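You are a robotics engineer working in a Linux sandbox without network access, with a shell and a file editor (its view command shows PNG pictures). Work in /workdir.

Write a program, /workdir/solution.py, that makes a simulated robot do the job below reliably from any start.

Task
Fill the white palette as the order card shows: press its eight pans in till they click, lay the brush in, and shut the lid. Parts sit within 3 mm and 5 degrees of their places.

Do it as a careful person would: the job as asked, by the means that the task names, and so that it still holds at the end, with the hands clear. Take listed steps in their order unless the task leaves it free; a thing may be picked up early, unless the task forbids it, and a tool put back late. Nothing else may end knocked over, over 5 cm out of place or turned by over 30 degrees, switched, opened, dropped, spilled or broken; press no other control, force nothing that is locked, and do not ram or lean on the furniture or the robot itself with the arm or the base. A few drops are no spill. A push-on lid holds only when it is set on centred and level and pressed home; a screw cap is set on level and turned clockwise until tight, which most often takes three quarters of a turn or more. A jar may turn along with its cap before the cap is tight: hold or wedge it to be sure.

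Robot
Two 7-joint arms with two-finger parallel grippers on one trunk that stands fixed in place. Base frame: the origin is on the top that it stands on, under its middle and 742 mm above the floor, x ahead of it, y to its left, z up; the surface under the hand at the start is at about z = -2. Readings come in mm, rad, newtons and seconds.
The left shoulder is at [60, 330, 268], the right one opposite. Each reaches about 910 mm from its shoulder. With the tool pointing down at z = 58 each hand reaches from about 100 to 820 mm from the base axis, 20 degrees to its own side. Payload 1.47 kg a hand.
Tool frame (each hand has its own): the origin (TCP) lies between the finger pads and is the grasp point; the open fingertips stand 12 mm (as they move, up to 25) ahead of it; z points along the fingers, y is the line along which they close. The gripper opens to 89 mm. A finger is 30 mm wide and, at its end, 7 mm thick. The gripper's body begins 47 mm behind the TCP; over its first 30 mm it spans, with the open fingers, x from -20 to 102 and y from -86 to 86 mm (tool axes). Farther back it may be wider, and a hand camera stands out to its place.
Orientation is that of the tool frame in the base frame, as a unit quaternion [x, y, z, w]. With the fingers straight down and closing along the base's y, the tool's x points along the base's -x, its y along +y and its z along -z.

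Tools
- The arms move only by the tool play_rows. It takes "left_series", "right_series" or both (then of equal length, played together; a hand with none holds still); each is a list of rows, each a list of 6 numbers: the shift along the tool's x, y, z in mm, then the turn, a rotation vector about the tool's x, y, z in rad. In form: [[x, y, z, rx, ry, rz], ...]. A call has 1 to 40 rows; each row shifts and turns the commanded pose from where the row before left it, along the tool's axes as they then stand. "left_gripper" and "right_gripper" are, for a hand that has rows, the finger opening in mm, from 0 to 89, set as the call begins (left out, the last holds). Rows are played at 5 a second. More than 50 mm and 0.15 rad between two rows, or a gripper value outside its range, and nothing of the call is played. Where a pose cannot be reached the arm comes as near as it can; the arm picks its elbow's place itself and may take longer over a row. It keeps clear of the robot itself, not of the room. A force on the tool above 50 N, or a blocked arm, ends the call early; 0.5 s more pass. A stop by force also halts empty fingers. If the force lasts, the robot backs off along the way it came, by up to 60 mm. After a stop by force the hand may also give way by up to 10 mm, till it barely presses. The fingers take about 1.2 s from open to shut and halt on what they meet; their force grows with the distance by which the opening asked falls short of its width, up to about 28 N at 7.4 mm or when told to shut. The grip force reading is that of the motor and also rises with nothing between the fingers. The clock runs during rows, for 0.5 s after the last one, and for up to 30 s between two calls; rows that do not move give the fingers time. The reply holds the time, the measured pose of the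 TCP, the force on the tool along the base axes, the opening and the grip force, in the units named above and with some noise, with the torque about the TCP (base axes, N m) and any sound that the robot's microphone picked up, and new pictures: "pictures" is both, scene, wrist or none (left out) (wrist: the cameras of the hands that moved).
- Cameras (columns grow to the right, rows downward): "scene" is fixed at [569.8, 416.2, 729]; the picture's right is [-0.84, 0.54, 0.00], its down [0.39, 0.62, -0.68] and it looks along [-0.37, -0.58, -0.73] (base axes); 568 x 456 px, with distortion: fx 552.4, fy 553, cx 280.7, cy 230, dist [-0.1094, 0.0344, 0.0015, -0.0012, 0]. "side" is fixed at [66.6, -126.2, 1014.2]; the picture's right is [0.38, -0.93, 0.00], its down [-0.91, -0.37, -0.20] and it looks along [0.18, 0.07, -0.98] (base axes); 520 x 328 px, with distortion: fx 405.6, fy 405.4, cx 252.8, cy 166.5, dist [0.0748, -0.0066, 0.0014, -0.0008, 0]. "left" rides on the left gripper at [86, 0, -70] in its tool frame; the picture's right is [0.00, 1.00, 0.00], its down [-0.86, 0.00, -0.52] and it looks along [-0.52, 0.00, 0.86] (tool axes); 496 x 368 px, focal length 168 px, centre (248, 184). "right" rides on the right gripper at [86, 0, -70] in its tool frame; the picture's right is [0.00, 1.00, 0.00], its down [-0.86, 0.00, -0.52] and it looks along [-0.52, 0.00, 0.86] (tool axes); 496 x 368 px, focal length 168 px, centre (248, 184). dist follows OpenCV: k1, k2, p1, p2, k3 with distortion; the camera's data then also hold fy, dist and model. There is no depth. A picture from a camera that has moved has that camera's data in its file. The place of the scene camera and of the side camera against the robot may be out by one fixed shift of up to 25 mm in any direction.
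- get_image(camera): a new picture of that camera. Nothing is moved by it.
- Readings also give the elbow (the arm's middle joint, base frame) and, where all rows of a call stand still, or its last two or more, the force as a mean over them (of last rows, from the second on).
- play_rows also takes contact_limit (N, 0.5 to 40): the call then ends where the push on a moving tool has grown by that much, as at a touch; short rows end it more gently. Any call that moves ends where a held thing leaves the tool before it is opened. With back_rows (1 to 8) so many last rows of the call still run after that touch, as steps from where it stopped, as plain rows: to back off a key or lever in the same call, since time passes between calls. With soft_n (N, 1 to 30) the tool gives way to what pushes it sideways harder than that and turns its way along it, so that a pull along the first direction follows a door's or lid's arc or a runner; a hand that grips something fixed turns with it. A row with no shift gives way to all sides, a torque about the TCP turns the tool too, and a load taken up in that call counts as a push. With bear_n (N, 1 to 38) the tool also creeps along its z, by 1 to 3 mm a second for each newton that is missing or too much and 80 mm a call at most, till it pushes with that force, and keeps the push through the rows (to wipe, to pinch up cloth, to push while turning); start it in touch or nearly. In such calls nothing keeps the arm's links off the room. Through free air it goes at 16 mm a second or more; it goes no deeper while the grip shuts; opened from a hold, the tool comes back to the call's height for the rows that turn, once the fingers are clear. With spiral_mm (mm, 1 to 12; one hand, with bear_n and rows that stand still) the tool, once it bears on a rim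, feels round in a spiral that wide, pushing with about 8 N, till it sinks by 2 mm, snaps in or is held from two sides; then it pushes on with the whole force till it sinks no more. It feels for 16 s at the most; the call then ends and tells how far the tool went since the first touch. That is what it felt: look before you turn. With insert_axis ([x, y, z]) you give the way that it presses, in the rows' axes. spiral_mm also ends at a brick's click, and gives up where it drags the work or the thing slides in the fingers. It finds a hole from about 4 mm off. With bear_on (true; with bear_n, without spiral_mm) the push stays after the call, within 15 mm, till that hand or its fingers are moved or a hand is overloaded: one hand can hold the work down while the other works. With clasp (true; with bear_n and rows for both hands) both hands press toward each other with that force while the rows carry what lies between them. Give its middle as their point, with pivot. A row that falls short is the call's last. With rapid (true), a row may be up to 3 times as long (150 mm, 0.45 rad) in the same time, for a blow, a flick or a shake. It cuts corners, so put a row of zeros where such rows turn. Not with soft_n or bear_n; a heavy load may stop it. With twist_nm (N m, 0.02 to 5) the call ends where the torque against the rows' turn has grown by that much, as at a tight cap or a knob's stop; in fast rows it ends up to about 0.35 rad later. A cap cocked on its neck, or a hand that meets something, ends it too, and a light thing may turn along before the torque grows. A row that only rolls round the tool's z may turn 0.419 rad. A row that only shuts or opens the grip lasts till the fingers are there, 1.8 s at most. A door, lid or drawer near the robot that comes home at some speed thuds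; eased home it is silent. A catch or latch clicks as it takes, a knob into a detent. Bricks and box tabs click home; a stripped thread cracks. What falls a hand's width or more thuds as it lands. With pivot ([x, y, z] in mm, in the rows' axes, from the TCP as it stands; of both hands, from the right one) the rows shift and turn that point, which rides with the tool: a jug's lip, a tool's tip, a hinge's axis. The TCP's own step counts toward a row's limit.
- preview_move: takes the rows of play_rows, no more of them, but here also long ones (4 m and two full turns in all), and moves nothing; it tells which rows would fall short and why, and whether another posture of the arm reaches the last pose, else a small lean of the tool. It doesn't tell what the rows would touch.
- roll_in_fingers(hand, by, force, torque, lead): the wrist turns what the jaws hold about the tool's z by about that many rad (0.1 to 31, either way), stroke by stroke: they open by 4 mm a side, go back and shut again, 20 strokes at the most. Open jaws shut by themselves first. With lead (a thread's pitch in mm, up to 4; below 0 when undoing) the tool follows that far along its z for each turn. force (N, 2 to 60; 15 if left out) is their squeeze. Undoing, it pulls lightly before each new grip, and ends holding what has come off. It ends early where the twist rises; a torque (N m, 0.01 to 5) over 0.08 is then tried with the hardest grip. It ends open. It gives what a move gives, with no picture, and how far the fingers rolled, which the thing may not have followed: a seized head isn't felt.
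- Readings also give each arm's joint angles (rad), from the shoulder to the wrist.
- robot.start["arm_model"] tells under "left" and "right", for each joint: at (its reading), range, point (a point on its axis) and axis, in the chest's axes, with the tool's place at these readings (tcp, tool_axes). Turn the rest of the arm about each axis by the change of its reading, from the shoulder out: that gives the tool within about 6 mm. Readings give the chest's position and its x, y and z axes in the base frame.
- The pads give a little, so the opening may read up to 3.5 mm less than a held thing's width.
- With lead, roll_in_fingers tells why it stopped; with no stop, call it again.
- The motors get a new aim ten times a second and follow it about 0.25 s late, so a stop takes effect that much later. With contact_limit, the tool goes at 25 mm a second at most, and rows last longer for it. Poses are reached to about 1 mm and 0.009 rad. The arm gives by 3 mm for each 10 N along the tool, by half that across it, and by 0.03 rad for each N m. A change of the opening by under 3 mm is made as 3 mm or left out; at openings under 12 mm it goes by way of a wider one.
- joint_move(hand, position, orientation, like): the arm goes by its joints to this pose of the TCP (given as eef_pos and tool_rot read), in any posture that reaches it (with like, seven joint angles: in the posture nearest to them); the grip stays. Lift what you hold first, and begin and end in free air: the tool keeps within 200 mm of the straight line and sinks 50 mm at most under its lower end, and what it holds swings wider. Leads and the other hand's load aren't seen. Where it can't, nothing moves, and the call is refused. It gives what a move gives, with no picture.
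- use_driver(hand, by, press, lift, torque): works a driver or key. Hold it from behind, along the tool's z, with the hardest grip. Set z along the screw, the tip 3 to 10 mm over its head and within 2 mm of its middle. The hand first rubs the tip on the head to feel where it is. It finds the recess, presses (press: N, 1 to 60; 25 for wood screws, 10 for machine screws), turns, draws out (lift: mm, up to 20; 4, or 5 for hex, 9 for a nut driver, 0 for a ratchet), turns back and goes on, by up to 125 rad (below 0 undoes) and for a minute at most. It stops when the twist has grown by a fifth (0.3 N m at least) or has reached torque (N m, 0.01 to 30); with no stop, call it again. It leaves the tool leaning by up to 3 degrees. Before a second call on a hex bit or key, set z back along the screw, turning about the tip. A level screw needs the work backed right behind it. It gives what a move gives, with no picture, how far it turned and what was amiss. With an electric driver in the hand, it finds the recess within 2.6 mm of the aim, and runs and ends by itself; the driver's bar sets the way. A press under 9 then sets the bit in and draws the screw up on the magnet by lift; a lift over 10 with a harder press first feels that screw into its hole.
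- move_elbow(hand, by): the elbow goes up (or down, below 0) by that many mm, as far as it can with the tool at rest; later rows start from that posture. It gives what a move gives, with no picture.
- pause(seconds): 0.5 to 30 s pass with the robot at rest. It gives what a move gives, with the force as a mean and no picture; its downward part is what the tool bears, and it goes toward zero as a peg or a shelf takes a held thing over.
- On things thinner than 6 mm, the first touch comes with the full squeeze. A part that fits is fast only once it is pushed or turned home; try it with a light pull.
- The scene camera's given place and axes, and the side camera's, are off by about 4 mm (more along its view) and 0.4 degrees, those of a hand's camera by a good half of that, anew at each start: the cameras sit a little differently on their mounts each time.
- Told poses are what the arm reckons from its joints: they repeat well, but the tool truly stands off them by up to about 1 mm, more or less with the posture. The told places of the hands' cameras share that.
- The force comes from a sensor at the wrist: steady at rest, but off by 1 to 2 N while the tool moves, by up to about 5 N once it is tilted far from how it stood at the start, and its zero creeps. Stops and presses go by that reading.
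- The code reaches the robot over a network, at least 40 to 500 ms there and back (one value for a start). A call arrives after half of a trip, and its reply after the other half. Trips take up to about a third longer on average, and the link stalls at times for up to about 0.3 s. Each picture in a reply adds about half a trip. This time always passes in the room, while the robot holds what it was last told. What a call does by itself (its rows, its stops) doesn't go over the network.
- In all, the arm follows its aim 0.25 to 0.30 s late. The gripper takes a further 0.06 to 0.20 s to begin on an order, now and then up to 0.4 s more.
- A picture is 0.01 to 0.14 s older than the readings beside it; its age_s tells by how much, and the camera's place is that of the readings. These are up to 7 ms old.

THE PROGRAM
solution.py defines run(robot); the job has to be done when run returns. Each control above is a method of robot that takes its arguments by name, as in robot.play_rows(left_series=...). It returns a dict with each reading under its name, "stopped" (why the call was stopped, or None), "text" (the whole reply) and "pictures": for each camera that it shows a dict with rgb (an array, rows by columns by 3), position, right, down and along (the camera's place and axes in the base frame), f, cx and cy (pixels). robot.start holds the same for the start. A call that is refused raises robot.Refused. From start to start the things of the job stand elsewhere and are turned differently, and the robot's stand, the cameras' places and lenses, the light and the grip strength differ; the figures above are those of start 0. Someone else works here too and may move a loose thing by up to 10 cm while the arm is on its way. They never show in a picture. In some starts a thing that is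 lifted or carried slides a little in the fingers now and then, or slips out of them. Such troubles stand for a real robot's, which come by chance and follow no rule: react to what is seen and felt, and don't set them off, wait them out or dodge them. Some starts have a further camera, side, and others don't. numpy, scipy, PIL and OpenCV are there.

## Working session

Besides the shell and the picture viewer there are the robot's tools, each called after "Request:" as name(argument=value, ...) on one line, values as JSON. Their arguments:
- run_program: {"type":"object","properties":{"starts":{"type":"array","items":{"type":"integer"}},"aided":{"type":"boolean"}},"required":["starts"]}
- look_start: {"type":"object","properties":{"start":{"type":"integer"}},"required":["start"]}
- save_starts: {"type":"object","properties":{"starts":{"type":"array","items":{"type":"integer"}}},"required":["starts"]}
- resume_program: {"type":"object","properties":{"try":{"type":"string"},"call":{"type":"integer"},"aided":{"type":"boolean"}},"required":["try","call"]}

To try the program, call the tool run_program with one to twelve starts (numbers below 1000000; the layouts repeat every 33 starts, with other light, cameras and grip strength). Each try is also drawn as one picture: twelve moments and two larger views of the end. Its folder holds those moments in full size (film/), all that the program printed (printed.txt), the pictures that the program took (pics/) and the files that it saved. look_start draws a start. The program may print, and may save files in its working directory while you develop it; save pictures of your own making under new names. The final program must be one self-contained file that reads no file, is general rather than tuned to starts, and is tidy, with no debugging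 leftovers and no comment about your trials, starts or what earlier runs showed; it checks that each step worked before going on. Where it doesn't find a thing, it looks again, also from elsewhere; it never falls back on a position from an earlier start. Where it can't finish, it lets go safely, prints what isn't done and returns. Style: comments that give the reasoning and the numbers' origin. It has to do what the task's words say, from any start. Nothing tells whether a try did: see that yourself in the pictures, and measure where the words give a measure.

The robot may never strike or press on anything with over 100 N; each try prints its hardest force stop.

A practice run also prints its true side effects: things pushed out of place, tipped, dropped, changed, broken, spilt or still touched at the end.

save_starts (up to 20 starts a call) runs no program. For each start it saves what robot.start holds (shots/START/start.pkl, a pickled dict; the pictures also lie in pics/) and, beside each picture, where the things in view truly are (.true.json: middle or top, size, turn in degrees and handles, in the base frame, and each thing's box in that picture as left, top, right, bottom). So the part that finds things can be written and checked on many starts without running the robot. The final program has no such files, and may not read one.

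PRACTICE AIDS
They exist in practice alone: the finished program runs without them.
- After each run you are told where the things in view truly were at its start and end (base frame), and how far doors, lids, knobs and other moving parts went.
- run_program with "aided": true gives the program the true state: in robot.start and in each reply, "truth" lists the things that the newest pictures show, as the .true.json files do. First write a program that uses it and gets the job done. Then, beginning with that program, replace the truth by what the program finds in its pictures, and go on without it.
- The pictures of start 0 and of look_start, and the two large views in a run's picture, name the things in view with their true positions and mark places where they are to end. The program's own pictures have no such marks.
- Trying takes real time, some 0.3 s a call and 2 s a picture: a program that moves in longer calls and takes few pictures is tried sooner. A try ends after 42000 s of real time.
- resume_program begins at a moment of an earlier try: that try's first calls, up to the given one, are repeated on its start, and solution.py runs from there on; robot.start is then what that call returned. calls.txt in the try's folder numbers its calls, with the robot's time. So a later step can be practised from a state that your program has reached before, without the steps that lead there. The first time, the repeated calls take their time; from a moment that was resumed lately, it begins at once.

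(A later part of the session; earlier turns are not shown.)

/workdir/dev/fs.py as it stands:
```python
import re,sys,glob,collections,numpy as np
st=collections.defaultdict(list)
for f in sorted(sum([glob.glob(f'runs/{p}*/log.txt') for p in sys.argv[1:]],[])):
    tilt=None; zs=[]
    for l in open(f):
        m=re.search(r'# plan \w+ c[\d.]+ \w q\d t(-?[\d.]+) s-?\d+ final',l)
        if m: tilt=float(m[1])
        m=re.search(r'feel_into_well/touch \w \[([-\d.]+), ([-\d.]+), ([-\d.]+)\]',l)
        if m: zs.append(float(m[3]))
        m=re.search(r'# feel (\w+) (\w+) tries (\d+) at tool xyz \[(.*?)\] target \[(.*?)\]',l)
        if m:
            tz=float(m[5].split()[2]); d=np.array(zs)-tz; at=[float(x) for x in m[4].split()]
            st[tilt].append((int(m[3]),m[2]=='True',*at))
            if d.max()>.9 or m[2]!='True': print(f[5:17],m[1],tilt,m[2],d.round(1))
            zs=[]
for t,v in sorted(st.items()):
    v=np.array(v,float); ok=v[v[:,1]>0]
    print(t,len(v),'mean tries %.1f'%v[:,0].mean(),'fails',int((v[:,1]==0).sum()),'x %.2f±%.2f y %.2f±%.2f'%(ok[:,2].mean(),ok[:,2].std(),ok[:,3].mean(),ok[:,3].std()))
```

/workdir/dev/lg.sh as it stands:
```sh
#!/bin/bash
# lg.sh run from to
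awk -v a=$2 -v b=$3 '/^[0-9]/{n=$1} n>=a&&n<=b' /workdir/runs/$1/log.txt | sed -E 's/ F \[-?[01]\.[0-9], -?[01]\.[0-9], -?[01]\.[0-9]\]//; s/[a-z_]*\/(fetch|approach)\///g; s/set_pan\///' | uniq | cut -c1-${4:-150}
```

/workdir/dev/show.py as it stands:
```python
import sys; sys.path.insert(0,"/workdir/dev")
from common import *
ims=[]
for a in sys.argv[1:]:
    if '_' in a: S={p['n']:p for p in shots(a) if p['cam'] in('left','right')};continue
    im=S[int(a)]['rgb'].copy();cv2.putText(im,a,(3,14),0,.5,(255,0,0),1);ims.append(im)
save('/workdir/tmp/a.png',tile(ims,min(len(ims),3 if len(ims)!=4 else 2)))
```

Request:
run_program(starts=[236,237,238,239,240,241,242,243])

```text
start 236: the program ran to its end; ended at 757 s after 435 calls; force stops 0; side effects: none; picture: runs/043_start236/film.png
truly, at the start (base frame, mm): refill palette middle [196.0, -192.0, 4.0], turned 0.0 degrees; double brush middle [173.0, -385.0, 4.0], turned -172.0 degrees; white eyeshadow pan middle [295.0, -453.0, 3.0], turned 80.0 degrees; pink eyeshadow pan middle [228.0, 16.0, 3.0], turned 162.0 degrees; gold eyeshadow pan middle [31.0, -127.0, 3.0], turned 146.0 degrees; orange eyeshadow pan middle [133.0, -74.0, 3.0], turned -42.0 degrees; teal eyeshadow pan middle [304.0, -3.0, 3.0], turned -124.0 degrees; brown eyeshadow pan middle [361.0, -212.0, 3.0], turned 149.0 degrees; purple eyeshadow pan middle [240.0, -474.0, 3.0], turned -122.0 degrees; black eyeshadow pan middle [93.0, 22.0, 3.0], turned -114.0 degrees; order card middle [548.0, -143.0, 131.0], turned -78.0 degrees; carton of empty palettes middle [459.0, 314.0, 53.0], turned -82.0 degrees; refill palette lid middle [196.0, -111.0, 41.0], turned to 125.8 degrees (shut 0.0, open 135.0); blue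 eyeshadow pan middle [193.0, -40.0, 3.0], turned -79.0 degrees
truly, at the end (base frame, mm): refill palette middle [197.0, -192.0, 4.0], turned 0.0 degrees; double brush middle [196.0, -170.0, 8.0], turned 0.0 degrees; white eyeshadow pan middle [113.0, -215.0, 7.0], turned 0.0 degrees; pink eyeshadow pan middle [137.0, -215.0, 7.0], turned -180.0 degrees; gold eyeshadow pan middle [161.0, -215.0, 7.0], turned -180.0 degrees; orange eyeshadow pan middle [185.0, -215.0, 7.0], turned 0.0 degrees; teal eyeshadow pan middle [209.0, -215.0, 7.0], turned -180.0 degrees; brown eyeshadow pan middle [233.0, -215.0, 7.0], turned 0.0 degrees; purple eyeshadow pan middle [257.0, -215.0, 7.0], turned 0.0 degrees; black eyeshadow pan middle [281.0, -215.0, 7.0], turned -180.0 degrees; carton of blotters middle [373.0, 663.0, 48.0], turned -87.0 degrees
truly, parts that move: refill palette lid turns from 0 (shut) to 135 (open) degrees: 125.8 at the start, -0 to 131.6 on the way, -0 at the end
the fingers missed the brush one [345]; The palette is filled and shut. [435];
time 756.9 cpu 49

start 237: the program ran to its end; ended at 804 s after 457 calls; force stops 0; side effects: none; picture: runs/043_start237/film.png
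truly, at the start (base frame, mm): refill palette middle [276.0, 109.0, 0.0], turned 3.0 degrees; double brush middle [411.0, -183.0, 0.0], turned 102.0 degrees; white eyeshadow pan middle [208.0, -5.0, -1.0], turned -129.0 degrees; pink eyeshadow pan middle [219.0, 232.0, -1.0], turned 49.0 degrees; gold eyeshadow pan middle [127.0, 39.0, -1.0], turned -60.0 degrees; orange eyeshadow pan middle [275.0, -6.0, -1.0], turned 124.0 degrees; teal eyeshadow pan middle [276.0, 395.0, -1.0], turned -41.0 degrees; brown eyeshadow pan middle [244.0, -130.0, -1.0], turned -68.0 degrees; purple eyeshadow pan middle [345.0, -354.0, -1.0], turned -63.0 degrees; black eyeshadow pan middle [22.0, 217.0, -1.0], turned 68.0 degrees; carton of empty palettes middle [489.0, 490.0, 49.0], turned -91.0 degrees; order card middle [554.0, 109.0, 127.0], turned -91.0 degrees; refill palette lid middle [272.0, 190.0, 37.0], turned to 125.8 degrees (shut 0.0, open 135.0); green eyeshadow pan middle [265.0, -215.0, -1.0], turned -85.0 degrees; blue eyeshadow pan middle [172.0, 181.0, -1.0], turned -88.0 degrees; brush stand middle [247.0, -326.0, 2.0], turned 3.0 degrees
truly, at the end (base frame, mm): refill palette middle [277.0, 109.0, 0.0], turned 2.0 degrees; double brush middle [276.0, 131.0, 4.0], turned -178.0 degrees; white eyeshadow pan middle [194.0, 83.0, 4.0], turned 2.0 degrees; pink eyeshadow pan middle [218.0, 84.0, 4.0], turned 2.0 degrees; gold eyeshadow pan middle [242.0, 85.0, 4.0], turned -178.0 degrees; orange eyeshadow pan middle [266.0, 86.0, 4.0], turned -177.0 degrees; teal eyeshadow pan middle [290.0, 87.0, 4.0], turned -178.0 degrees; brown eyeshadow pan middle [314.0, 88.0, 4.0], turned 2.0 degrees; purple eyeshadow pan middle [338.0, 89.0, 4.0], turned -178.0 degrees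; black eyeshadow pan middle [362.0, 90.0, 4.0], turned 2.0 degrees; blotter cup middle [164.0, 991.0, 39.0], turned -67.0 degrees; carton of blotters middle [458.0, 848.0, 44.0], turned -96.0 degrees
truly, parts that move: refill palette lid turns from 0 (shut) to 135 (open) degrees: 125.8 at the start, -0 to 128.9 on the way, -0 at the end
the white pan doesn't go into its well [68]; The palette is filled and shut. [457];
time 804.1 cpu 40

start 238: the program ran to its end; ended at 804 s after 445 calls; force stops 0; side effects: none; picture: runs/043_start238/film.png
truly, at the start (base frame, mm): refill palette middle [132.0, -156.0, 1.0], turned -67.0 degrees; double brush middle [343.0, -298.0, 1.0], turned -96.0 degrees; white eyeshadow pan middle [393.0, -320.0, 0.0], turned -4.0 degrees; pink eyeshadow pan middle [118.0, 147.0, 0.0], turned 48.0 degrees; gold eyeshadow pan middle [182.0, 303.0, 0.0], turned 129.0 degrees; orange eyeshadow pan middle [271.0, -30.0, 0.0], turned 135.0 degrees; teal eyeshadow pan middle [324.0, -136.0, 0.0], turned 146.0 degrees; brown eyeshadow pan middle [242.0, 132.0, 0.0], turned -113.0 degrees; purple eyeshadow pan middle [383.0, -75.0, 0.0], turned -81.0 degrees; black eyeshadow pan middle [299.0, 57.0, 0.0], turned -23.0 degrees; order card middle [547.0, -125.0, 128.0], turned -94.0 degrees; green eyeshadow pan middle [289.0, -313.0, 0.0], turned -86.0 degrees; blue eyeshadow pan middle [208.0, 84.0, 0.0], turned -89.0 degrees; brush stand middle [267.0, -424.0, 3.0], turned 2.0 degrees; refill palette lid middle [206.0, -124.0, 38.0], turned to 125.8 degrees (shut 0.0, open 135.0); carton of brushes middle [550.0, -526.0, 40.0], turned -77.0 degrees
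truly, at the end (base frame, mm): refill palette middle [132.0, -156.0, 1.0], turned -67.0 degrees; double brush middle [153.0, -148.0, 5.0], turned 113.0 degrees; white eyeshadow pan middle [78.0, -88.0, 4.0], turned 113.0 degrees; pink eyeshadow pan middle [88.0, -110.0, 4.0], turned 113.0 degrees; gold eyeshadow pan middle [97.0, -132.0, 4.0], turned -67.0 degrees; orange eyeshadow pan middle [106.0, -154.0, 4.0], turned -67.0 degrees; teal eyeshadow pan middle [116.0, -176.0, 4.0], turned 113.0 degrees; brown eyeshadow pan middle [125.0, -198.0, 4.0], turned -67.0 degrees; purple eyeshadow pan middle [134.0, -221.0, 4.0], turned -67.0 degrees; black eyeshadow pan middle [144.0, -243.0, 4.0], turned 113.0 degrees
truly, parts that move: refill palette lid turns from 0 (shut) to 135 (open) degrees: 125.8 at the start, -0 to 129.7 on the way, -0 at the end
stopped (left hand): the held thing left the tool; the commanded pose is now the [222]; The palette is filled and shut. [445];
time 804.0 cpu 48

start 239: the program ran to its end; ended at 804 s after 435 calls; force stops 0; side effects: none; picture: runs/043_start239/film.png
truly, at the start (base frame, mm): refill palette middle [377.0, 273.0, 0.0], turned 116.0 degrees; double brush middle [132.0, 46.0, 0.0], turned 62.0 degrees; white eyeshadow pan middle [190.0, -72.0, -1.0], turned -173.0 degrees; pink eyeshadow pan middle [379.0, 95.0, -1.0], turned -98.0 degrees; gold eyeshadow pan middle [136.0, 198.0, -1.0], turned 129.0 degrees; orange eyeshadow pan middle [233.0, 62.0, -1.0], turned 21.0 degrees; teal eyeshadow pan middle [273.0, 144.0, -1.0], turned 96.0 degrees; brown eyeshadow pan middle [391.0, -71.0, -1.0], turned 107.0 degrees; purple eyeshadow pan middle [92.0, -56.0, -1.0], turned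 -179.0 degrees; black eyeshadow pan middle [216.0, 482.0, -1.0], turned -144.0 degrees; order card middle [595.0, 5.0, 127.0], turned -97.0 degrees; refill palette lid middle [305.0, 237.0, 37.0], turned to 125.8 degrees (shut 0.0, open 135.0); green eyeshadow pan middle [242.0, -89.0, -1.0], turned -97.0 degrees; carton of empty palettes middle [615.0, 549.0, 49.0], turned -103.0 degrees; blue eyeshadow pan middle [238.0, 317.0, -1.0], turned -100.0 degrees; brush stand middle [200.0, -193.0, 1.0], turned -9.0 degrees
truly, at the end (base frame, mm): refill palette middle [377.0, 274.0, 0.0], turned 116.0 degrees; double brush middle [358.0, 265.0, 4.0], turned 116.0 degrees; white eyeshadow pan middle [435.0, 209.0, 3.0], turned -64.0 degrees; pink eyeshadow pan middle [424.0, 231.0, 3.0], turned -64.0 degrees; gold eyeshadow pan middle [414.0, 252.0, 3.0], turned -64.0 degrees; orange eyeshadow pan middle [403.0, 274.0, 3.0], turned -63.0 degrees; teal eyeshadow pan middle [392.0, 295.0, 3.0], turned -64.0 degrees; brown eyeshadow pan middle [382.0, 317.0, 3.0], turned 116.0 degrees; purple eyeshadow pan middle [371.0, 338.0, 3.0], turned -64.0 degrees; black eyeshadow pan middle [360.0, 360.0, 3.0], turned -63.0 degrees
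truly, parts that move: refill palette lid turns from 0 (shut) to 135 (open) degrees: 125.8 at the start, -0 to 130.8 on the way, -0 at the end
the purple pan has slid in the fingers [292]; stopped (left hand): the held thing left the tool; the commanded pose is now the [381]; The palette is filled and shut. [435];
time 803.8 cpu 35

start 240: the program ran to its end; ended at 633 s after 356 calls; force stops 0; side effects: none; picture: runs/043_start240/film.png
truly, at the start (base frame, mm): refill palette middle [285.0, 184.0, 5.0], turned -72.0 degrees; double brush middle [117.0, -238.0, 5.0], turned -30.0 degrees; white eyeshadow pan middle [194.0, 14.0, 4.0], turned -153.0 degrees; pink eyeshadow pan middle [405.0, 450.0, 4.0], turned -66.0 degrees; gold eyeshadow pan middle [217.0, 478.0, 4.0], turned 27.0 degrees; orange eyeshadow pan middle [146.0, 174.0, 4.0], turned -9.0 degrees; teal eyeshadow pan middle [294.0, 342.0, 4.0], turned 128.0 degrees; brown eyeshadow pan middle [332.0, -64.0, 4.0], turned -30.0 degrees; purple eyeshadow pan middle [340.0, 30.0, 4.0], turned -71.0 degrees; black eyeshadow pan middle [325.0, 556.0, 4.0], turned -92.0 degrees; refill palette lid middle [362.0, 209.0, 42.0], turned to 125.8 degrees (shut 0.0, open 135.0); order card middle [590.0, 238.0, 132.0], turned -104.0 degrees; blue eyeshadow pan middle [234.0, 367.0, 4.0], turned -99.0 degrees; green eyeshadow pan middle [249.0, -39.0, 4.0], turned -96.0 degrees; carton of empty palettes middle [605.0, 609.0, 54.0], turned -102.0 degrees; brush stand middle [209.0, -144.0, 6.0], turned -8.0 degrees
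truly, at the end (base frame, mm): refill palette middle [286.0, 184.0, 5.0], turned -72.0 degrees; double brush middle [307.0, 190.0, 9.0], turned 108.0 degrees; white eyeshadow pan middle [238.0, 257.0, 8.0], turned 108.0 degrees; pink eyeshadow pan middle [246.0, 234.0, 8.0], turned 108.0 degrees; gold eyeshadow pan middle [253.0, 212.0, 8.0], turned 108.0 degrees; orange eyeshadow pan middle [261.0, 189.0, 8.0], turned 108.0 degrees; teal eyeshadow pan middle [268.0, 166.0, 8.0], turned 108.0 degrees; brown eyeshadow pan middle [276.0, 143.0, 8.0], turned 108.0 degrees; purple eyeshadow pan middle [283.0, 120.0, 8.0], turned -72.0 degrees; black eyeshadow pan middle [291.0, 98.0, 8.0], turned -72.0 degrees
truly, parts that move: refill palette lid turns from 0 (shut) to 135 (open) degrees: 125.8 at the start, -0 to 132.8 on the way, -0 at the end
The palette is filled and shut. [356];
time 633.0 cpu 29

start 241: the program ran to its end; ended at 603 s after 378 calls; force stops 0; side effects: none; picture: runs/043_start241/film.png
truly, at the start (base frame, mm): refill palette middle [263.0, -4.0, 2.0], turned -13.0 degrees; double brush middle [312.0, -390.0, 2.0], turned 78.0 degrees; white eyeshadow pan middle [329.0, -288.0, 1.0], turned -174.0 degrees; pink eyeshadow pan middle [35.0, 147.0, 1.0], turned 67.0 degrees; gold eyeshadow pan middle [245.0, 176.0, 1.0], turned -48.0 degrees; orange eyeshadow pan middle [141.0, -73.0, 1.0], turned -174.0 degrees; teal eyeshadow pan middle [335.0, 287.0, 1.0], turned -116.0 degrees; brown eyeshadow pan middle [102.0, -10.0, 1.0], turned 61.0 degrees; purple eyeshadow pan middle [158.0, -201.0, 1.0], turned 16.0 degrees; black eyeshadow pan middle [352.0, 157.0, 1.0], turned 145.0 degrees; order card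 middle [573.0, -86.0, 128.0], turned -88.0 degrees; green eyeshadow pan middle [240.0, -283.0, 1.0], turned -98.0 degrees; refill palette lid middle [281.0, 75.0, 38.0], turned to 125.8 degrees (shut 0.0, open 135.0); blue eyeshadow pan middle [243.0, 123.0, 1.0], turned -101.0 degrees; carton of empty palettes middle [625.0, 348.0, 51.0], turned -104.0 degrees; brush stand middle [196.0, -387.0, 3.0], turned -10.0 degrees
truly, at the end (base frame, mm): refill palette middle [262.0, -4.0, 2.0], turned -13.0 degrees; double brush middle [266.0, 17.0, 6.0], turned 167.0 degrees; white eyeshadow pan middle [175.0, -8.0, 5.0], turned -13.0 degrees; pink eyeshadow pan middle [199.0, -13.0, 5.0], turned 167.0 degrees; gold eyeshadow pan middle [222.0, -18.0, 5.0], turned -13.0 degrees; orange eyeshadow pan middle [246.0, -24.0, 5.0], turned 167.0 degrees; teal eyeshadow pan middle [269.0, -29.0, 5.0], turned 167.0 degrees; brown eyeshadow pan middle [292.0, -35.0, 5.0], turned -13.0 degrees; purple eyeshadow pan middle [316.0, -40.0, 5.0], turned -13.0 degrees; black eyeshadow pan middle [339.0, -45.0, 5.0], turned 167.0 degrees
truly, parts that move: refill palette lid turns from 0 (shut) to 135 (open) degrees: 125.8 at the start, -0 to 129.7 on the way, -0 at the end
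The palette is filled and shut. [378];
time 602.7 cpu 33

start 242: the program ran to its end; ended at 655 s after 415 calls; force stops 0; side effects: none; picture: runs/043_start242/film.png
truly, at the start (base frame, mm): refill palette middle [315.0, 198.0, 6.0], turned -171.0 degrees; double brush middle [225.0, -97.0, 15.0], turned 46.0 degrees; white eyeshadow pan middle [341.0, 79.0, 5.0], turned 15.0 degrees; pink eyeshadow pan middle [206.0, 394.0, 5.0], turned -160.0 degrees; gold eyeshadow pan middle [44.0, 175.0, 5.0], turned -1.0 degrees; orange eyeshadow pan middle [368.0, 301.0, 5.0], turned 64.0 degrees; teal eyeshadow pan middle [160.0, 255.0, 5.0], turned -46.0 degrees; brown eyeshadow pan middle [245.0, 16.0, 5.0], turned 104.0 degrees; purple eyeshadow pan middle [315.0, -273.0, 5.0], turned -75.0 degrees; black eyeshadow pan middle [213.0, 456.0, 5.0], turned -151.0 degrees; order card middle [584.0, 100.0, 132.0], turned -90.0 degrees; carton of empty palettes middle [523.0, 593.0, 55.0], turned -95.0 degrees; refill palette lid middle [327.0, 118.0, 42.0], turned to 125.8 degrees (shut 0.0, open 135.0); green eyeshadow pan middle [233.0, -92.0, 5.0], turned -80.0 degrees; carton of brushes middle [494.0, -317.0, 45.0], turned -80.0 degrees; blue eyeshadow pan middle [182.0, 310.0, 5.0], turned -92.0 degrees
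truly, at the end (base frame, mm): refill palette middle [315.0, 198.0, 6.0], turned -171.0 degrees; double brush middle [319.0, 176.0, 9.0], turned -171.0 degrees; white eyeshadow pan middle [395.0, 233.0, 9.0], turned 9.0 degrees; pink eyeshadow pan middle [371.0, 229.0, 9.0], turned -171.0 degrees; gold eyeshadow pan middle [348.0, 226.0, 9.0], turned -172.0 degrees; orange eyeshadow pan middle [324.0, 222.0, 9.0], turned 9.0 degrees; teal eyeshadow pan middle [300.0, 218.0, 9.0], turned 9.0 degrees; brown eyeshadow pan middle [277.0, 215.0, 9.0], turned 9.0 degrees; purple eyeshadow pan middle [253.0, 211.0, 9.0], turned 8.0 degrees; black eyeshadow pan middle [229.0, 207.0, 9.0], turned -171.0 degrees
truly, parts that move: refill palette lid turns from 0 (shut) to 135 (open) degrees: 125.8 at the start, -0 to 135 on the way, -0 at the end
the hand is stopped on its way to the brush one [338]; The palette is filled and shut. [415];
time 655.0 cpu 41

start 243: the program ran to its end; ended at 660 s after 391 calls; force stops 0; side effects: none; picture: runs/043_start243/film.png
truly, at the start (base frame, mm): refill palette middle [335.0, -81.0, 5.0], turned -175.0 degrees; double brush middle [267.0, -484.0, 5.0], turned -11.0 degrees; white eyeshadow pan middle [413.0, -221.0, 4.0], turned -179.0 degrees; pink eyeshadow pan middle [215.0, 161.0, 4.0], turned 160.0 degrees; gold eyeshadow pan middle [113.0, 86.0, 4.0], turned 135.0 degrees; orange eyeshadow pan middle [257.0, -187.0, 4.0], turned 146.0 degrees; teal eyeshadow pan middle [381.0, 83.0, 4.0], turned 104.0 degrees; brown eyeshadow pan middle [95.0, -181.0, 4.0], turned 88.0 degrees; purple eyeshadow pan middle [182.0, -151.0, 4.0], turned -25.0 degrees; black eyeshadow pan middle [332.0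, 204.0, 4.0], turned -38.0 degrees; order card middle [596.0, -62.0, 132.0], turned -90.0 degrees; carton of brushes middle [530.0, -564.0, 44.0], turned -78.0 degrees; refill palette lid middle [342.0, -161.0, 42.0], turned to 125.8 degrees (shut 0.0, open 135.0); brush stand middle [363.0, -471.0, 6.0], turned 20.0 degrees; carton of empty palettes middle [531.0, 346.0, 54.0], turned -93.0 degrees; green eyeshadow pan middle [273.0, -347.0, 4.0], turned -87.0 degrees
truly, at the end (base frame, mm): refill palette middle [335.0, -81.0, 5.0], turned -175.0 degrees; double brush middle [337.0, -103.0, 9.0], turned 6.0 degrees; white eyeshadow pan middle [416.0, -51.0, 8.0], turned -174.0 degrees; pink eyeshadow pan middle [392.0, -53.0, 8.0], turned -175.0 degrees; gold eyeshadow pan middle [368.0, -55.0, 8.0], turned 5.0 degrees; orange eyeshadow pan middle [344.0, -57.0, 8.0], turned -175.0 degrees; teal eyeshadow pan middle [320.0, -60.0, 8.0], turned -175.0 degrees; brown eyeshadow pan middle [297.0, -62.0, 8.0], turned -174.0 degrees; purple eyeshadow pan middle [273.0, -64.0, 8.0], turned -174.0 degrees; black eyeshadow pan middle [249.0, -67.0, 8.0], turned 5.0 degrees
truly, parts that move: refill palette lid turns from 0 (shut) to 135 (open) degrees: 125.8 at the start, -0 to 129.4 on the way, -0 at the end
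The palette is filled and shut. [391];
time 659.5 cpu 38
```

```bash
cd /workdir && dev/lg.sh 043_start236 326 362 140 | grep -v swing; echo; dev/lg.sh 043_start237 34 42 140 | grep -v swing; python dev/fs.py 043; dev/lg.sh 043_start242 332 352 140 | grep -v swing
```

```text
326 537.4 fill/press_pan/press l [113.6, -215.6, 41.5] F [-0.9, 3.7, 12.1] w 0.0
327 538.8 fill/press_pan/press l [113.6, -215.7, 41.4] F [-1.2, 5.7, 16.3] w 0.0
328 540.1 fill/press_pan/press l [113.4, -215.7, 41.3] F [-1.0, 6.1, 19.5] w 0.0
329 541.4 fill/press_pan/press l [113.4, -215.7, 41.2] F [-1.4, 5.0, 22.3] w 0.0
330 542.7 fill/press_pan/press l [113.5, -215.3, 40.5] F [-1.4, 6.0, 24.3] w 0.0 heard: snap
331 544.0 fill/press_pan/press l [113.4, -215.4, 43.6] w 0.0
   # pressed to 11.1 heard: snap
332 545.5 fill/set_pan l [143.1, -210.3, 72.5] w 0.0
   # plan brush c3.52 r q0 t-0.45 s0 ASIDE open26 lid 100 0.3s
338 563.2 approach/set_opening r [191.2, -382.6, 65.2] w 26.1
339 lies_as_planned/inspect get_image r
340 564.4 pick/descend r [191.0, -382.8, 67.0] w 26.1
341 566.9 pick/descend/touch r [176.6, -384.1, 37.2] w 26.1
342 569.5 pick/descend/touch r [176.7, -384.6, 27.4] w 26.1 TOUCH
343 570.4 pick r [176.5, -384.5, 28.2] w 26.1
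344 571.7 pick/set_opening r [176.8, -384.7, 28.9] w 4.0
345 573.2 pick/set_opening r [176.7, -384.7, 28.9] w 26.1
   !! Setback: the fingers missed the brush one
346 574.8 recover/back_off r [193.3, -381.9, 64.5] w 26.1
352 seek/peer/look_at get_image l
   # notice brush:1:[ 138. -446.]
358 seek/peer/look_at get_image r
   # notice brush:2:[ 136. -446.]
   # plan brush c4.18 r q2 t0.45 s0 ASIDE open26 lid 100 0.5s
360 lies_as_planned/inspect get_image r
361 610.4 pick/descend r [155.8, -441.7, 67.7] w 26.1
362 612.9 pick/descend/touch r [141.0, -443.8, 37.3] w 26.1

34 73.2 fill/pick l [204.5, -7.8, 63.1] w 34.0
36 fill/hover get_image l
   # palette [276.2  109.27  -5.76] 2.47 moved [ 0.64 -0.33 -1.19] err None
   # held white shift 0.75 [193.  84.  46.]
37 77.0 fill/insert/descend l [188.3, 86.8, 69.5] w 34.0
38 79.6 fill/insert/descend/touch l [188.3, 87.2, 35.6] w 34.0
39 81.4 fill/insert/descend/touch l [188.4, 87.4, 30.5] w 34.0 TOUCH
40 fill/insert get_image l
   # palette [276.3  109.14  -5.77] 2.46 moved [ 0.09 -0.14 -0.01] err None
   # held white shift -1.80 [191.  88.   7.]
41 83.3 fill/insert/feel_into_well l [190.5, 82.1, 33.3] w 34.0
42 84.8 fill/insert/feel_into_well/touch l [190.5, 82.0, 31.7] w 34.0 TOUCH
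043_start237 white 0.0 False [ 1.2  2.3  1.1  2.4 -1.2  1.4  1.1  1.5 -1.2  2.1  2.5  1.8  2.4  1.3]
-0.25 8 mean tries 2.9 fails 0 x 0.06±0.66 y -0.06±0.21
0.0 51 mean tries 1.9 fails 1 x -0.27±0.46 y -0.07±0.34
0.25 3 mean tries 1.3 fails 0 x -0.19±0.52 y 0.12±0.52
0.45 1 mean tries 1.0 fails 0 x -0.64±0.00 y 0.30±0.00
0.6 2 mean tries 1.5 fails 0 x 0.71±0.11 y 0.06±0.09
334 521.9 approach/set_opening l [223.8, -99.1, 67.3] w 25.9
335 lies_as_planned/inspect get_image l
336 523.0 pick/descend l [221.7, -102.0, 69.5] w 25.9
337 525.4 pick/descend/touch l [221.3, -101.4, 35.0] w 25.9
338 526.6 pick/descend/touch l [221.4, -101.5, 34.9] w 25.9 TOUCH
   !! Setback: the hand is stopped on its way to the brush one
339 528.0 recover/back_off l [221.5, -101.4, 75.2] w 25.9
341 seek/peer/look_at get_image l
   # notice brush:2:[226. -97.]
   # plan brush c3.07 r q0 t0.00 s-30 ASIDE open26 lid 129 0.5s
347 546.4 approach/set_opening r [246.3, -74.9, 67.2] w 25.9
348 lies_as_planned/inspect get_image r
   # notice brush:2:[ 215. -107.]
   # plan brush c2.75 r q0 t0.00 s20 ASIDE open26 lid 129 0.3s
350 lies_as_planned/inspect get_image r
   # notice brush:2:[223. -98.]
351 549.2 pick/descend r [209.0, -112.5, 67.6] w 25.9
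352 551.6 pick/descend/touch r [209.0, -112.3, 33.3] w 25.9
```

```bash
cd /workdir && grep -E "^(4[1-9]|5[0-9]|6[0-9]|7[0-6]) " runs/043_start237/log.txt | sed -E 's/fill\/set_pan\/insert\///; s/feel_into_well/f/' | cut -c1-100 | head -36; python dev/show.py 043_start237 36 40 043_start236 339 352
```

```text
41 83.3 f l [190.5, 82.1, 33.3] F [0.0, 0.3, 0.3] w 34.0
42 84.8 f/touch l [190.5, 82.0, 31.7] F [-0.2, 0.6, 0.2] w 34.0 TOUCH
43 86.2 f l [191.3, 83.6, 32.9] F [0.1, 0.0, 0.3] w 34.0
44 87.6 f/touch l [191.1, 83.3, 32.8] F [-0.1, 0.0, 0.6] w 34.0 TOUCH
45 89.1 f l [190.3, 82.9, 32.8] F [-0.4, 0.4, 0.2] w 34.0
46 90.6 f/touch l [190.2, 82.8, 31.6] F [0.0, 0.0, 0.2] w 34.0 TOUCH
47 92.0 f l [191.6, 82.7, 33.0] F [-0.2, 0.4, 0.4] w 34.0
48 93.4 f/touch l [191.5, 82.6, 32.9] F [-0.3, -0.1, 1.1] w 34.0 TOUCH
49 94.9 f l [189.2, 82.9, 32.4] F [0.2, 0.1, -0.1] w 34.0
50 96.8 f/touch l [189.4, 82.5, 29.3] F [0.2, -0.4, 0.9] w 34.0 TOUCH
51 98.1 f l [190.5, 83.4, 32.8] F [-0.1, 0.0, 0.4] w 34.0
52 99.6 f/touch l [190.3, 83.2, 31.9] F [-0.2, 0.4, 0.3] w 34.0 TOUCH
53 101.0 f l [188.5, 82.6, 32.1] F [-0.2, -0.1, 0.4] w 34.0
54 102.4 f/touch l [188.7, 82.7, 31.6] F [-0.1, 0.2, 0.2] w 34.0 TOUCH
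55 103.8 f l [190.5, 82.7, 32.5] F [-0.4, -0.1, 0.3] w 34.0
56 105.4 f/touch l [190.4, 82.8, 32.0] F [-0.3, 0.1, 0.8] w 34.0 TOUCH
57 106.8 f l [190.0, 83.6, 32.3] F [-0.2, 0.1, 0.2] w 34.0
58 108.9 f/touch l [189.6, 82.8, 29.3] F [0.0, 0.4, 0.7] w 34.0 TOUCH
59 110.3 f l [191.6, 83.4, 32.9] F [0.2, -0.1, 1.1] w 34.0
60 111.6 f/touch l [191.3, 83.6, 32.6] F [-0.1, 0.0, 0.8] w 34.0 TOUCH
61 112.9 f l [191.6, 82.5, 33.1] F [-0.2, -0.1, 0.7] w 34.0
62 114.2 f/touch l [191.5, 82.5, 33.0] F [-0.3, -0.1, 0.7] w 34.0 TOUCH
63 115.5 f l [191.1, 81.5, 32.8] F [-0.1, 0.1, 0.3] w 34.0
64 116.7 f/touch l [191.0, 81.6, 32.3] F [0.1, 0.1, 0.3] w 34.0 TOUCH
65 118.1 f l [191.5, 82.9, 33.1] F [0.1, -0.1, 0.3] w 34.0
66 119.6 f/touch l [191.6, 82.9, 32.9] F [0.0, 0.2, 0.7] w 34.0 TOUCH
67 121.0 f l [190.5, 82.6, 32.8] F [0.0, 0.3, 0.0] w 34.0
68 122.5 f/touch l [190.6, 82.7, 31.8] F [-0.4, -0.2, 0.2] w 34.0 TOUCH
69 124.1 recover/back_off l [190.1, 82.2, 72.3] F [0.2, 0.1, 0.2] w 34.0
70 126.8 er/lay_aside/approach/travel/<genexpr>/swing l [161.2, -60.0, 61.2] F [0.0, -0.3, -0.2] w 3
71 127.9 recover/lay_aside/descend l [161.2, -60.0, 61.2] F [0.0, -0.1, -0.1] w 34.0
72 131.3 recover/lay_aside/descend/touch l [160.6, -60.3, 27.8] F [0.1, -0.1, 0.3] w 34.0
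73 133.2 recover/lay_aside/descend/touch l [160.7, -60.9, 24.1] F [-0.1, -0.2, 0.2] w 34.0 TOUCH
74 134.5 recover/lay_aside/release/set_opening l [160.7, -60.9, 24.0] F [0.0, -0.2, 0.0] w 44.0
75 136.1 recover/lay_aside l [160.5, -60.3, 61.6] F [-0.3, 0.1, 0.3] w 44.0
76 139.5 n/fetch/approach/park/travel/<genexpr>/swing l [161.0, -59.5, 171.2] F [0.3, 0.2, 0.4] w 44
```

View /workdir/tmp/a.png

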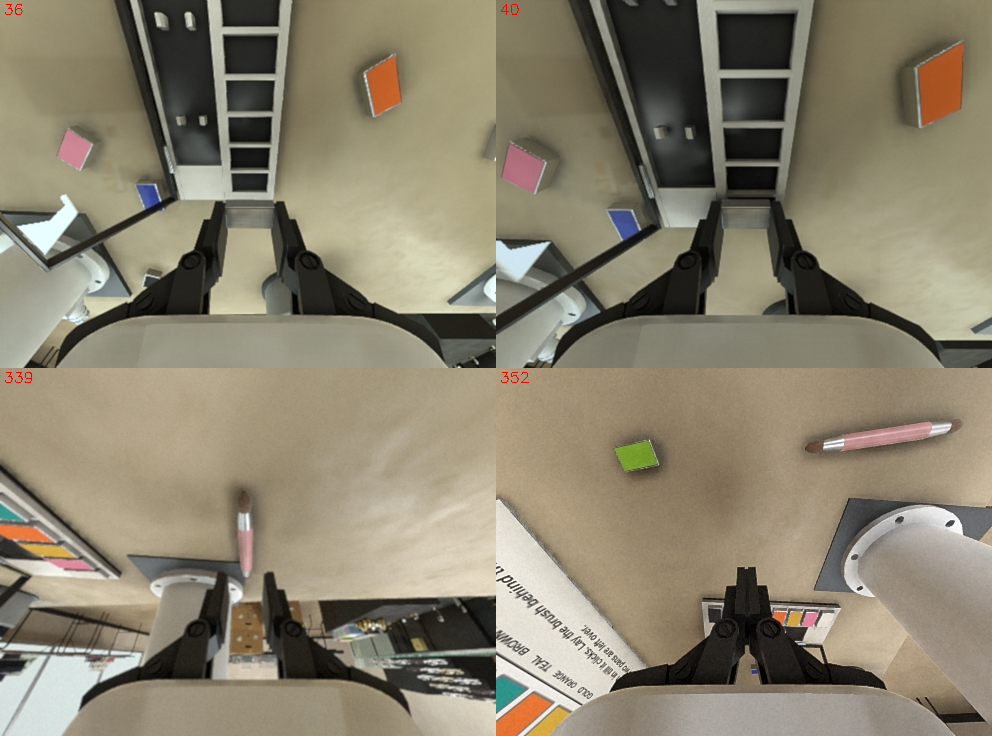

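```bash
cd /workdir && cat src/s1_geom.py src/s4_view.py
```

```text
# =============================================================================================
# Geometry of the arms
# =============================================================================================
# From robot.start["arm_model"]: joints turn about z and y by turns, LINKS leads from each joint
# to the next, and the left arm is the right one's mirror image.
HANDS = ('left', 'right')
OTHER = {'left': 'right', 'right': 'left'}
SIDE = {'left': 1., 'right': -1.}
SHOULDER = {hand: np.array([60., 330. * SIDE[hand], 268.]) for hand in HANDS}
SENSE = {'left': np.array([-1., 1, -1, 1, -1, 1, -1]), 'right': np.ones(7)}
LINKS = np.array([[0, 0, 0], [0, 0, 0], [0, 0, 293], [52.5, 0, 0], [-77.5, 0, 342.5], [0, 0, 0],
                  [-76, 0, 97]])
TOOL_LENGTH = 149.8
JOINT_MIN = np.array([-3.054, -2.024, -3.054, -.052, -3.054, -1.658, -3.054])
JOINT_MAX = np.array([3.054, 2.059, 3.054, 3.159, 3.054, 3.106, 3.054])
# Rows that run the last joint into its stop make the elbow swing down, hence its wide margin.
JOINT_MARGIN = np.array([.1, .08, .1, .03, .1, .08, .22])


def turn(axis, angle):
    """Rotation matrices about coordinate axis 0, 1 or 2."""
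    angle = np.asarray(angle, float)
    R = np.zeros(angle.shape + (3, 3))
    i, j = (axis + 1) % 3, (axis + 2) % 3
    R[..., axis, axis] = 1
    R[..., i, i] = R[..., j, j] = np.cos(angle)
    R[..., j, i] = np.sin(angle)
    R[..., i, j] = -np.sin(angle)
    return R


def wrap(angle, period=2 * np.pi):
    return (angle + period / 2) % period - period / 2


def heading(vector):
    return np.arctan2(vector[1], vector[0])


def pointing_down(yaw, tilt=0.):
    """Tool axes with the camera's side toward yaw; a positive tilt leans the hand away from it."""
    return turn(2, yaw) @ np.diag([1., -1, -1]) @ turn(1, tilt)


def finger_reach(opening):
    """How far the fingertips stand ahead of the TCP: they swing on links 55 mm long."""
    return np.sqrt(55 ** 2 - (opening / 2 - 9) ** 2) - 29.7


def low_corner(R, opening):
    """From the TCP to the fingertips' lowest point, or to their middle if they are level."""
    return R @ [-15 * np.sign(R[2, 0].round(1)), 0, finger_reach(opening)]


def link_frames(hand, q):
    """Origins and axes of the seven links and, last, of the tool, for one posture or many."""
    q = np.asarray(q) * SENSE[hand]
    p, R, frames = SHOULDER[hand], np.broadcast_to(np.eye(3), q.shape[:-1] + (3, 3)), []
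    for i in range(7):
        p = p + R @ LINKS[i]
        R = R @ turn(1 if i % 2 else 2, q[..., i])
        frames.append((p, R))
    return frames + [(p + R[..., 2] * TOOL_LENGTH, R * [-1, -1, 1])]


def postures(hand, p, R, step=.03):
    """All postures that reach a pose, in closed form for each sampled angle of the last joint."""
    upright = wrap(heading(p - SHOULDER[hand]) - heading(R[:, 1]) - np.pi / 2)
    q7 = np.arange(-3., 3., step) + (upright + 3) % step
    R6 = (R * [-1, -1, 1]) @ turn(2, -q7)
    wrist = p - R[:, 2] * TOOL_LENGTH - R6 @ LINKS[6] - SHOULDER[hand]
    span = np.linalg.norm(wrist, axis=1, keepdims=True)
    # The distance from shoulder to wrist fixes the elbow's angle.
    upper, fore = LINKS[2] + LINKS[3], LINKS[4]
    bend = (span[:, 0] ** 2 - upper @ upper - fore @ fore) / (2 * np.sqrt(upper @ upper * fore @ fore))
    q4 = np.arccos(np.clip(bend, -1, 1)) + np.arctan2(upper[0], upper[2]) - np.arctan2(fore[0], fore[2])
    R4 = turn(1, q4)
    line = (upper + R4 @ fore) / span
    across = np.broadcast_to([0., 1, 0], line.shape)
    plane = np.stack([line, across, np.cross(line, across)], -1)
    # The arm's plane swivels about that line until the forearm is square to the sixth axis.
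    forearm = np.einsum('nji,nj->ni', plane, R4[..., 2])
    e1 = wrist / span
    along = (R6[..., 1] * e1).sum(1, keepdims=True)
    square = R6[..., 1] - along * e1
    size = np.linalg.norm(square, axis=1, keepdims=True) + 1e-9
    square /= size
    cosine = -forearm[:, :1] * along / (forearm[:, 2:] * size + 1e-12)
    valid = (abs(bend) < .99) & (abs(cosine[:, 0]) < 1)
    found = []
    for swivel in (1, -1):
        e3 = cosine * square + swivel * np.sqrt(np.clip(1 - cosine ** 2, 0, 1)) * np.cross(e1, square)
        R3 = np.stack([e1, np.cross(e3, e1), e3], -1) @ plane.transpose(0, 2, 1)
        W = (R3 @ R4).transpose(0, 2, 1) @ R6
        q5, q6 = np.arctan2(-W[:, 0, 1], W[:, 1, 1]), np.arctan2(-W[:, 2, 0], W[:, 2, 2])
        for s in (1, -1):
            q1, q3 = np.arctan2(s * R3[:, 1, 2], s * R3[:, 0, 2]), np.arctan2(s * R3[:, 2, 1], -s * R3[:, 2, 0])
            q2 = s * np.arccos(np.clip(R3[:, 2, 2], -1, 1))
            found.append(np.stack([q1, q2, q3, q4, q5, q6, q7], 1)[valid] * SENSE[hand])
    q = np.concatenate(found)
    return q[((q > JOINT_MIN + JOINT_MARGIN) & (q < JOINT_MAX - JOINT_MARGIN)).all(1)]


def strain(q):
    """How far a posture is from the plain one: elbow up and the whole arm in one upright plane."""
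    return q[..., 2] ** 2 + .3 * q[..., 4] ** 2


def plain_posture(hand, p, R):
    q = postures(hand, p, R)
    return q[np.argmin(strain(q))] if len(q) else None


def nearest_posture(hand, p, R, like):
    q = postures(hand, p, R, .015)
    return q[np.argmin(((q - like) ** 2).sum(1))] if len(q) else None


def capsule(a, b, radius):
    """Spheres (x, y, z, radius) along a line, close enough together to pass for a rod."""
    count = int(np.linalg.norm(np.subtract(b, a)) / (.8 * radius)) + 2
    return np.linspace([*a, radius], [*b, radius], count)


# The right arm's outline as (link, end, end, radius), fitted to pictures of the robot.
ARM_SHAPE = [(0, (0, 0, -225), (0, 0, 0), 49), (1, (0, 0, 0), (0, 76, 0), 48),
             (1, (0, 82, 0), (0, 72, 105), 40), (1, (0, 55, 110), (0, 0, 110), 45),
             (1, (0, 0, 140), (0, 0, 175), 45), (2, (0, 0, -88), (52.5, 0, 0), 45),
             (3, (0, -36, 0), (0, -70, 0), 44), (3, (0, -85, 0), (-77.5, -80, 100), 34),
             (3, (-77.5, -65, 100), (-77.5, 0, 100), 42), (4, (0, 0, -210), (0, 0, -150), 40),
             (4, (0, -15, -130), (0, -62, -70), 30), (4, (0, -62, -46), (0, -62, 0), 30),
             (4, (0, -52, 0), (0, -26, 0), 39), (5, (0, 0, 0), (-76, 0, -5), 40),
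             (5, (-76, 0, 25), (-76, 0, 85), 40)]
ARM_SPHERES = [np.concatenate([capsule(*rod) for k, *rod in ARM_SHAPE if k == link]) for link in range(6)]
# The robot's own guard halts an arm about 5 mm from itself and 30 mm from the other arm.
ARM_ROOM, ROOM_BETWEEN_ARMS = 7., 33.


def hand_spheres(opening):
    """The gripper with its camera, in the tool frame. All but the fingers have 3 mm to spare."""
    y, z = opening / 2, finger_reach(opening)
    finger = [(x, y + 3.5, z - 3.5, 3.7) for x in (-12, -4, 4, 12)]
    finger += [(x, y + 6.5, z - back, 7.5) for x in (-8, 8) for back in (15, 27, 39)]
    finger += [(0, y + 13, z - 51, 17), (0, y + 27, z - 69, 20), (0, 40 + y / 2, -68, 20),
               (0, 28, -69, 25), (0, 14, -100, 40), (0, 42, -135, 16)]
    body = [(0, 0, -69, 25), (0, 0, -135, 42), (-42, 0, -95, 26), (-42, 0, -122, 26),
            (92, 0, -82, 29), (62, 0, -104, 18)]
    return np.concatenate([finger, np.multiply(finger, [1, -1, 1, 1]), body])


def placed(spheres, p, R):
    return p[..., None, :] + spheres[:, :3] @ np.swapaxes(R, -1, -2)


def arm_spheres(hand, q, tool):
    """Centres (posture, sphere, xyz) and radii of an arm and of the spheres on its tool."""
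    frames = link_frames(hand, np.atleast_2d(q))
    mirror = [1, -SIDE[hand], 1, 1]
    centres = [placed(spheres * mirror, *frame) for spheres, frame in zip(ARM_SPHERES, frames)]
    radii = [spheres[:, 3] for spheres in ARM_SPHERES]
    return np.concatenate(centres + [placed(tool, *frames[-1])], 1), np.concatenate(radii + [tool[:, 3]])


# =============================================================================================
# Vision: pictures, and outlines fitted to them
# =============================================================================================
CORNERS = np.array(list(itertools.product((-.5, .5), repeat=3)))
RING = turn(2, np.linspace(0, 2 * np.pi, 16, endpoint=False))[:, :, 0]
BALL = np.concatenate([np.roll(RING, k, axis=1) for k in range(3)])


def hull_points(box):
    if not box.rounding:
        return box.p + (CORNERS * box.size) @ box.R.T
    core = CORNERS * (box.size - [2 * box.rounding, 2 * box.rounding, 0])
    return box.p + (core[:, None] + RING * box.rounding).reshape(-1, 3) @ box.R.T


def grid(origin, first, second, first_ticks, second_ticks):
    """Points of a plane; rows run along the second axis, columns along the first."""
    return origin + first_ticks[None, :, None] * first + second_ticks[:, None, None] * second


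class View:
    """A hand camera's picture, with the pixels marked in which the robot itself is seen."""

    def __init__(self, picture, tool_pose, opening, posture, offset):
        self.rgb = picture['rgb'].astype(np.float32)
        self.p, self.R = tool_pose
        self.opening = opening
        self.tones = self.labels = None
        self.origin = np.array(picture['position']) + self.R @ offset
        self.axes = np.array([picture['right'], picture['down'], picture['along']]).T
        self.f, self.centre = picture['f'], np.array([picture['cx'], picture['cy']]) - .5
        self.free = np.ones(self.rgb.shape[:2], np.float32)
        y, z = opening / 2, finger_reach(opening)
        # Fingertip, finger, knuckle and gripper body, each as (middle, size) in the tool frame.
        parts = [((0, y + 3, z - 7), (32, 9, 16)), ((0, y + 5, z - 28), (33, 14, 28)),
                 ((0, y + 17, z - 56), (26, 36, 28)), ((0, 45, -59), (46, 90, 26))]
        for (middle, size), side in itertools.product(parts, (1, -1)):
            self.cover(self.free, self.p + (CORNERS * size + middle) * [1, side, 1] @ self.R.T)
        for hand in HANDS:
            centres, radii = arm_spheres(hand, posture[hand], np.zeros((0, 4)))
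            for centre, radius in zip(centres[0], radii):
                if (centre - self.origin) @ self.axes[:, 2] > radius / 2:
                    self.cover(self.free, centre + BALL * (radius + 3))
        for box in STAND:
            self.cover(self.free, hull_points(box))

    def project(self, points):
        local = (points - self.origin) @ self.axes
        return self.centre + self.f * local[..., :2] / local[..., 2:].clip(2)

    def cover(self, mask, points):
        """Blank out the convex body with these corners, cut off just ahead of the lens."""
        depth = (points - self.origin) @ self.axes[:, 2:] - 3
        ahead = depth[:, 0] > 0
        if ahead.any():
            near, far = depth[ahead, None], -depth[~ahead]
            cuts = (far * points[ahead, None] + near * points[~ahead]) / (near + far)
            pixels = self.project(np.r_[points[ahead], cuts.reshape(-1, 3)])
            cv2.fillConvexPoly(mask, cv2.convexHull(pixels.round().astype(np.int32)), 0)

    def without(self, boxes):
        """The free pixels, less those that the boxes hide."""
        mask = self.free.copy()
        for box in boxes:
            self.cover(mask, hull_points(box))
        return mask

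    def sample(self, image, points):
        return lookup(image, self.project(points))


def lookup(image, pixels):
    """The image's values at pixel positions of any shape; zero outside."""
    flat = pixels.astype(np.float32).reshape(-1, pixels.shape[-2], 2)
    parts = [cv2.remap(image, flat[i:i + 30000], None, cv2.INTER_LINEAR) for i in range(0, len(flat), 30000)]
    return np.concatenate(parts).reshape(pixels.shape[:-1] + image.shape[2:])


def edge(a, b, bright, spacing=2.):
    """Points along an edge, short of its corners, as (point, direction, direction to the bright side)."""
    a, b = np.array(a, float), np.array(b, float)
    length = np.linalg.norm(b - a)
    along = (b - a) / length
    points = np.linspace(a + 2 * along, b - 2 * along, max(int(length / spacing), 2))
    return np.stack(np.broadcast_arrays(points, along, np.array(bright, float)), 1)


def find_edges(view, grey, mask, edges, reach):
    """For each edge point the steepest rise across it within reach pixels: (pixel, normal, trust)."""
    at = view.project(edges[:, 0])
    normal = (view.project(edges[:, 0] + edges[:, 1]) - at)[:, ::-1] * [1, -1]
    normal /= np.linalg.norm(normal, axis=1, keepdims=True) + 1e-9
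    normal *= np.sign(((view.project(edges[:, 0] + edges[:, 2]) - at) * normal).sum(1, keepdims=True))
    steps = np.arange(-reach - 1, reach + 1.1, .25)
    line = at[:, None] + steps[:, None] * normal[:, None]
    profile = lookup(grey, line)
    rise = profile[:, 6:] - profile[:, :-6]
    rows, peak = np.arange(len(at)), rise[:, 1:-1].argmax(1) + 1
    before, top, after = (rise[rows, peak + k] for k in (-1, 0, 1))
    fraction = ((before - after) / (2 * (before - 2 * top + after) - 1e-6)).clip(-1, 1)
    found = at + (steps[peak + 3] + .25 * fraction)[:, None] * normal
    contrast = top / (profile[rows, peak + 3] + 10)
    seen = lookup(mask, np.stack([at, found - 1.5 * normal, found + 1.5 * normal])).min(0) > .99
    trust = ((contrast - .03) / .15).clip(0, 1) * (top >= np.maximum(before, after))
    return found, normal, np.where(seen, trust, np.nan)


def fit_outline(sights, outline, start, leeway, reaches):
    """Parameters that lay outline(parameters, view) on the edges of the (view, grey, mask) sights.

    leeway says how far each may be expected to lie from its start. Also returns how many of the
    outline's points lie on an edge, and how many are in view.
    """
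    # One more unknown: by how many pixels glare makes the bright side look larger.
    start, leeway = np.r_[start, 0], np.r_[leeway * np.ones(len(start)), .5]
    x = start
    for reach in reaches:
        found = [find_edges(view, grey, mask, outline(x[:-1], view), reach) for view, grey, mask in sights]
        trust = np.concatenate([edges[2] for edges in found])

        def misses(x):
            return np.concatenate([((view.project(outline(x[:-1], view)[:, 0]) - pixel) * normal).sum(1)
                                   for (view, _, _), (pixel, normal, _) in zip(sights, found)]) - x[-1]

        for scale in (reach, reach / 3, reach / 4):
            weight = np.sqrt(np.nan_to_num(trust) / (1 + (misses(x) / scale) ** 2))
            x = least_squares(lambda x: np.r_[weight * misses(x), (x - start) / leeway], x, method='lm').x
    return x[:-1], ((abs(misses(x)) < .6) & (trust > .2)).sum(), np.isfinite(trust).sum()


def camera_error(view):
    """How far the camera sits off its told place (tool axes), from the dark fingers' outline.

    Also returns the share of that outline that was found.
    """
    y, z = view.opening / 2, finger_reach(view.opening)
    finger = np.concatenate([edge((-14, y + .2, z - 1.4), (12, y + .2, z - 1.4), (0, 0, 1)),
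                             edge((-14.1, y + .2, z - 26), (-14.1, y + .2, z - 2), (-1, 0, 0)),
                             edge((16.2, y + .5, z - 2.5), (16.2, y + 7.5, z - 2.5), (0, 0, 1), .8),
                             edge((16.2, y + 7, z - 17), (16.2, y + 7, z - 2), (0, 1, 0)),
                             edge((12, y + 11.1, z - 33), (12, y + 11.1, z - 19), (0, 1, 0))])
    edges = np.concatenate([finger, finger * [1, -1, 1]]) @ view.R.T
    edges[:, 0] += view.p
    grey = view.rgb.mean(2)
    everywhere = np.ones_like(grey)
    normal = find_edges(view, grey, everywhere, edges, 1)[1]
    trials = np.array(list(itertools.product(np.arange(-9, 9.1, 1.5), repeat=3)))
    pixels = view.project(edges[:, 0] - (trials @ view.R.T)[:, None])
    shade = np.log(grey + 20)
    contrast = (lookup(shade, pixels + 2 * normal) - lookup(shade, pixels - 2 * normal)).mean(1)
    error, found, count = fit_outline([(view, grey, everywhere)], lambda x, _: edges - np.outer([1, 0, 0], view.R @ x),
                                      trials[contrast.argmax()], 30, (3, 1.5))
    return error, found / count
```

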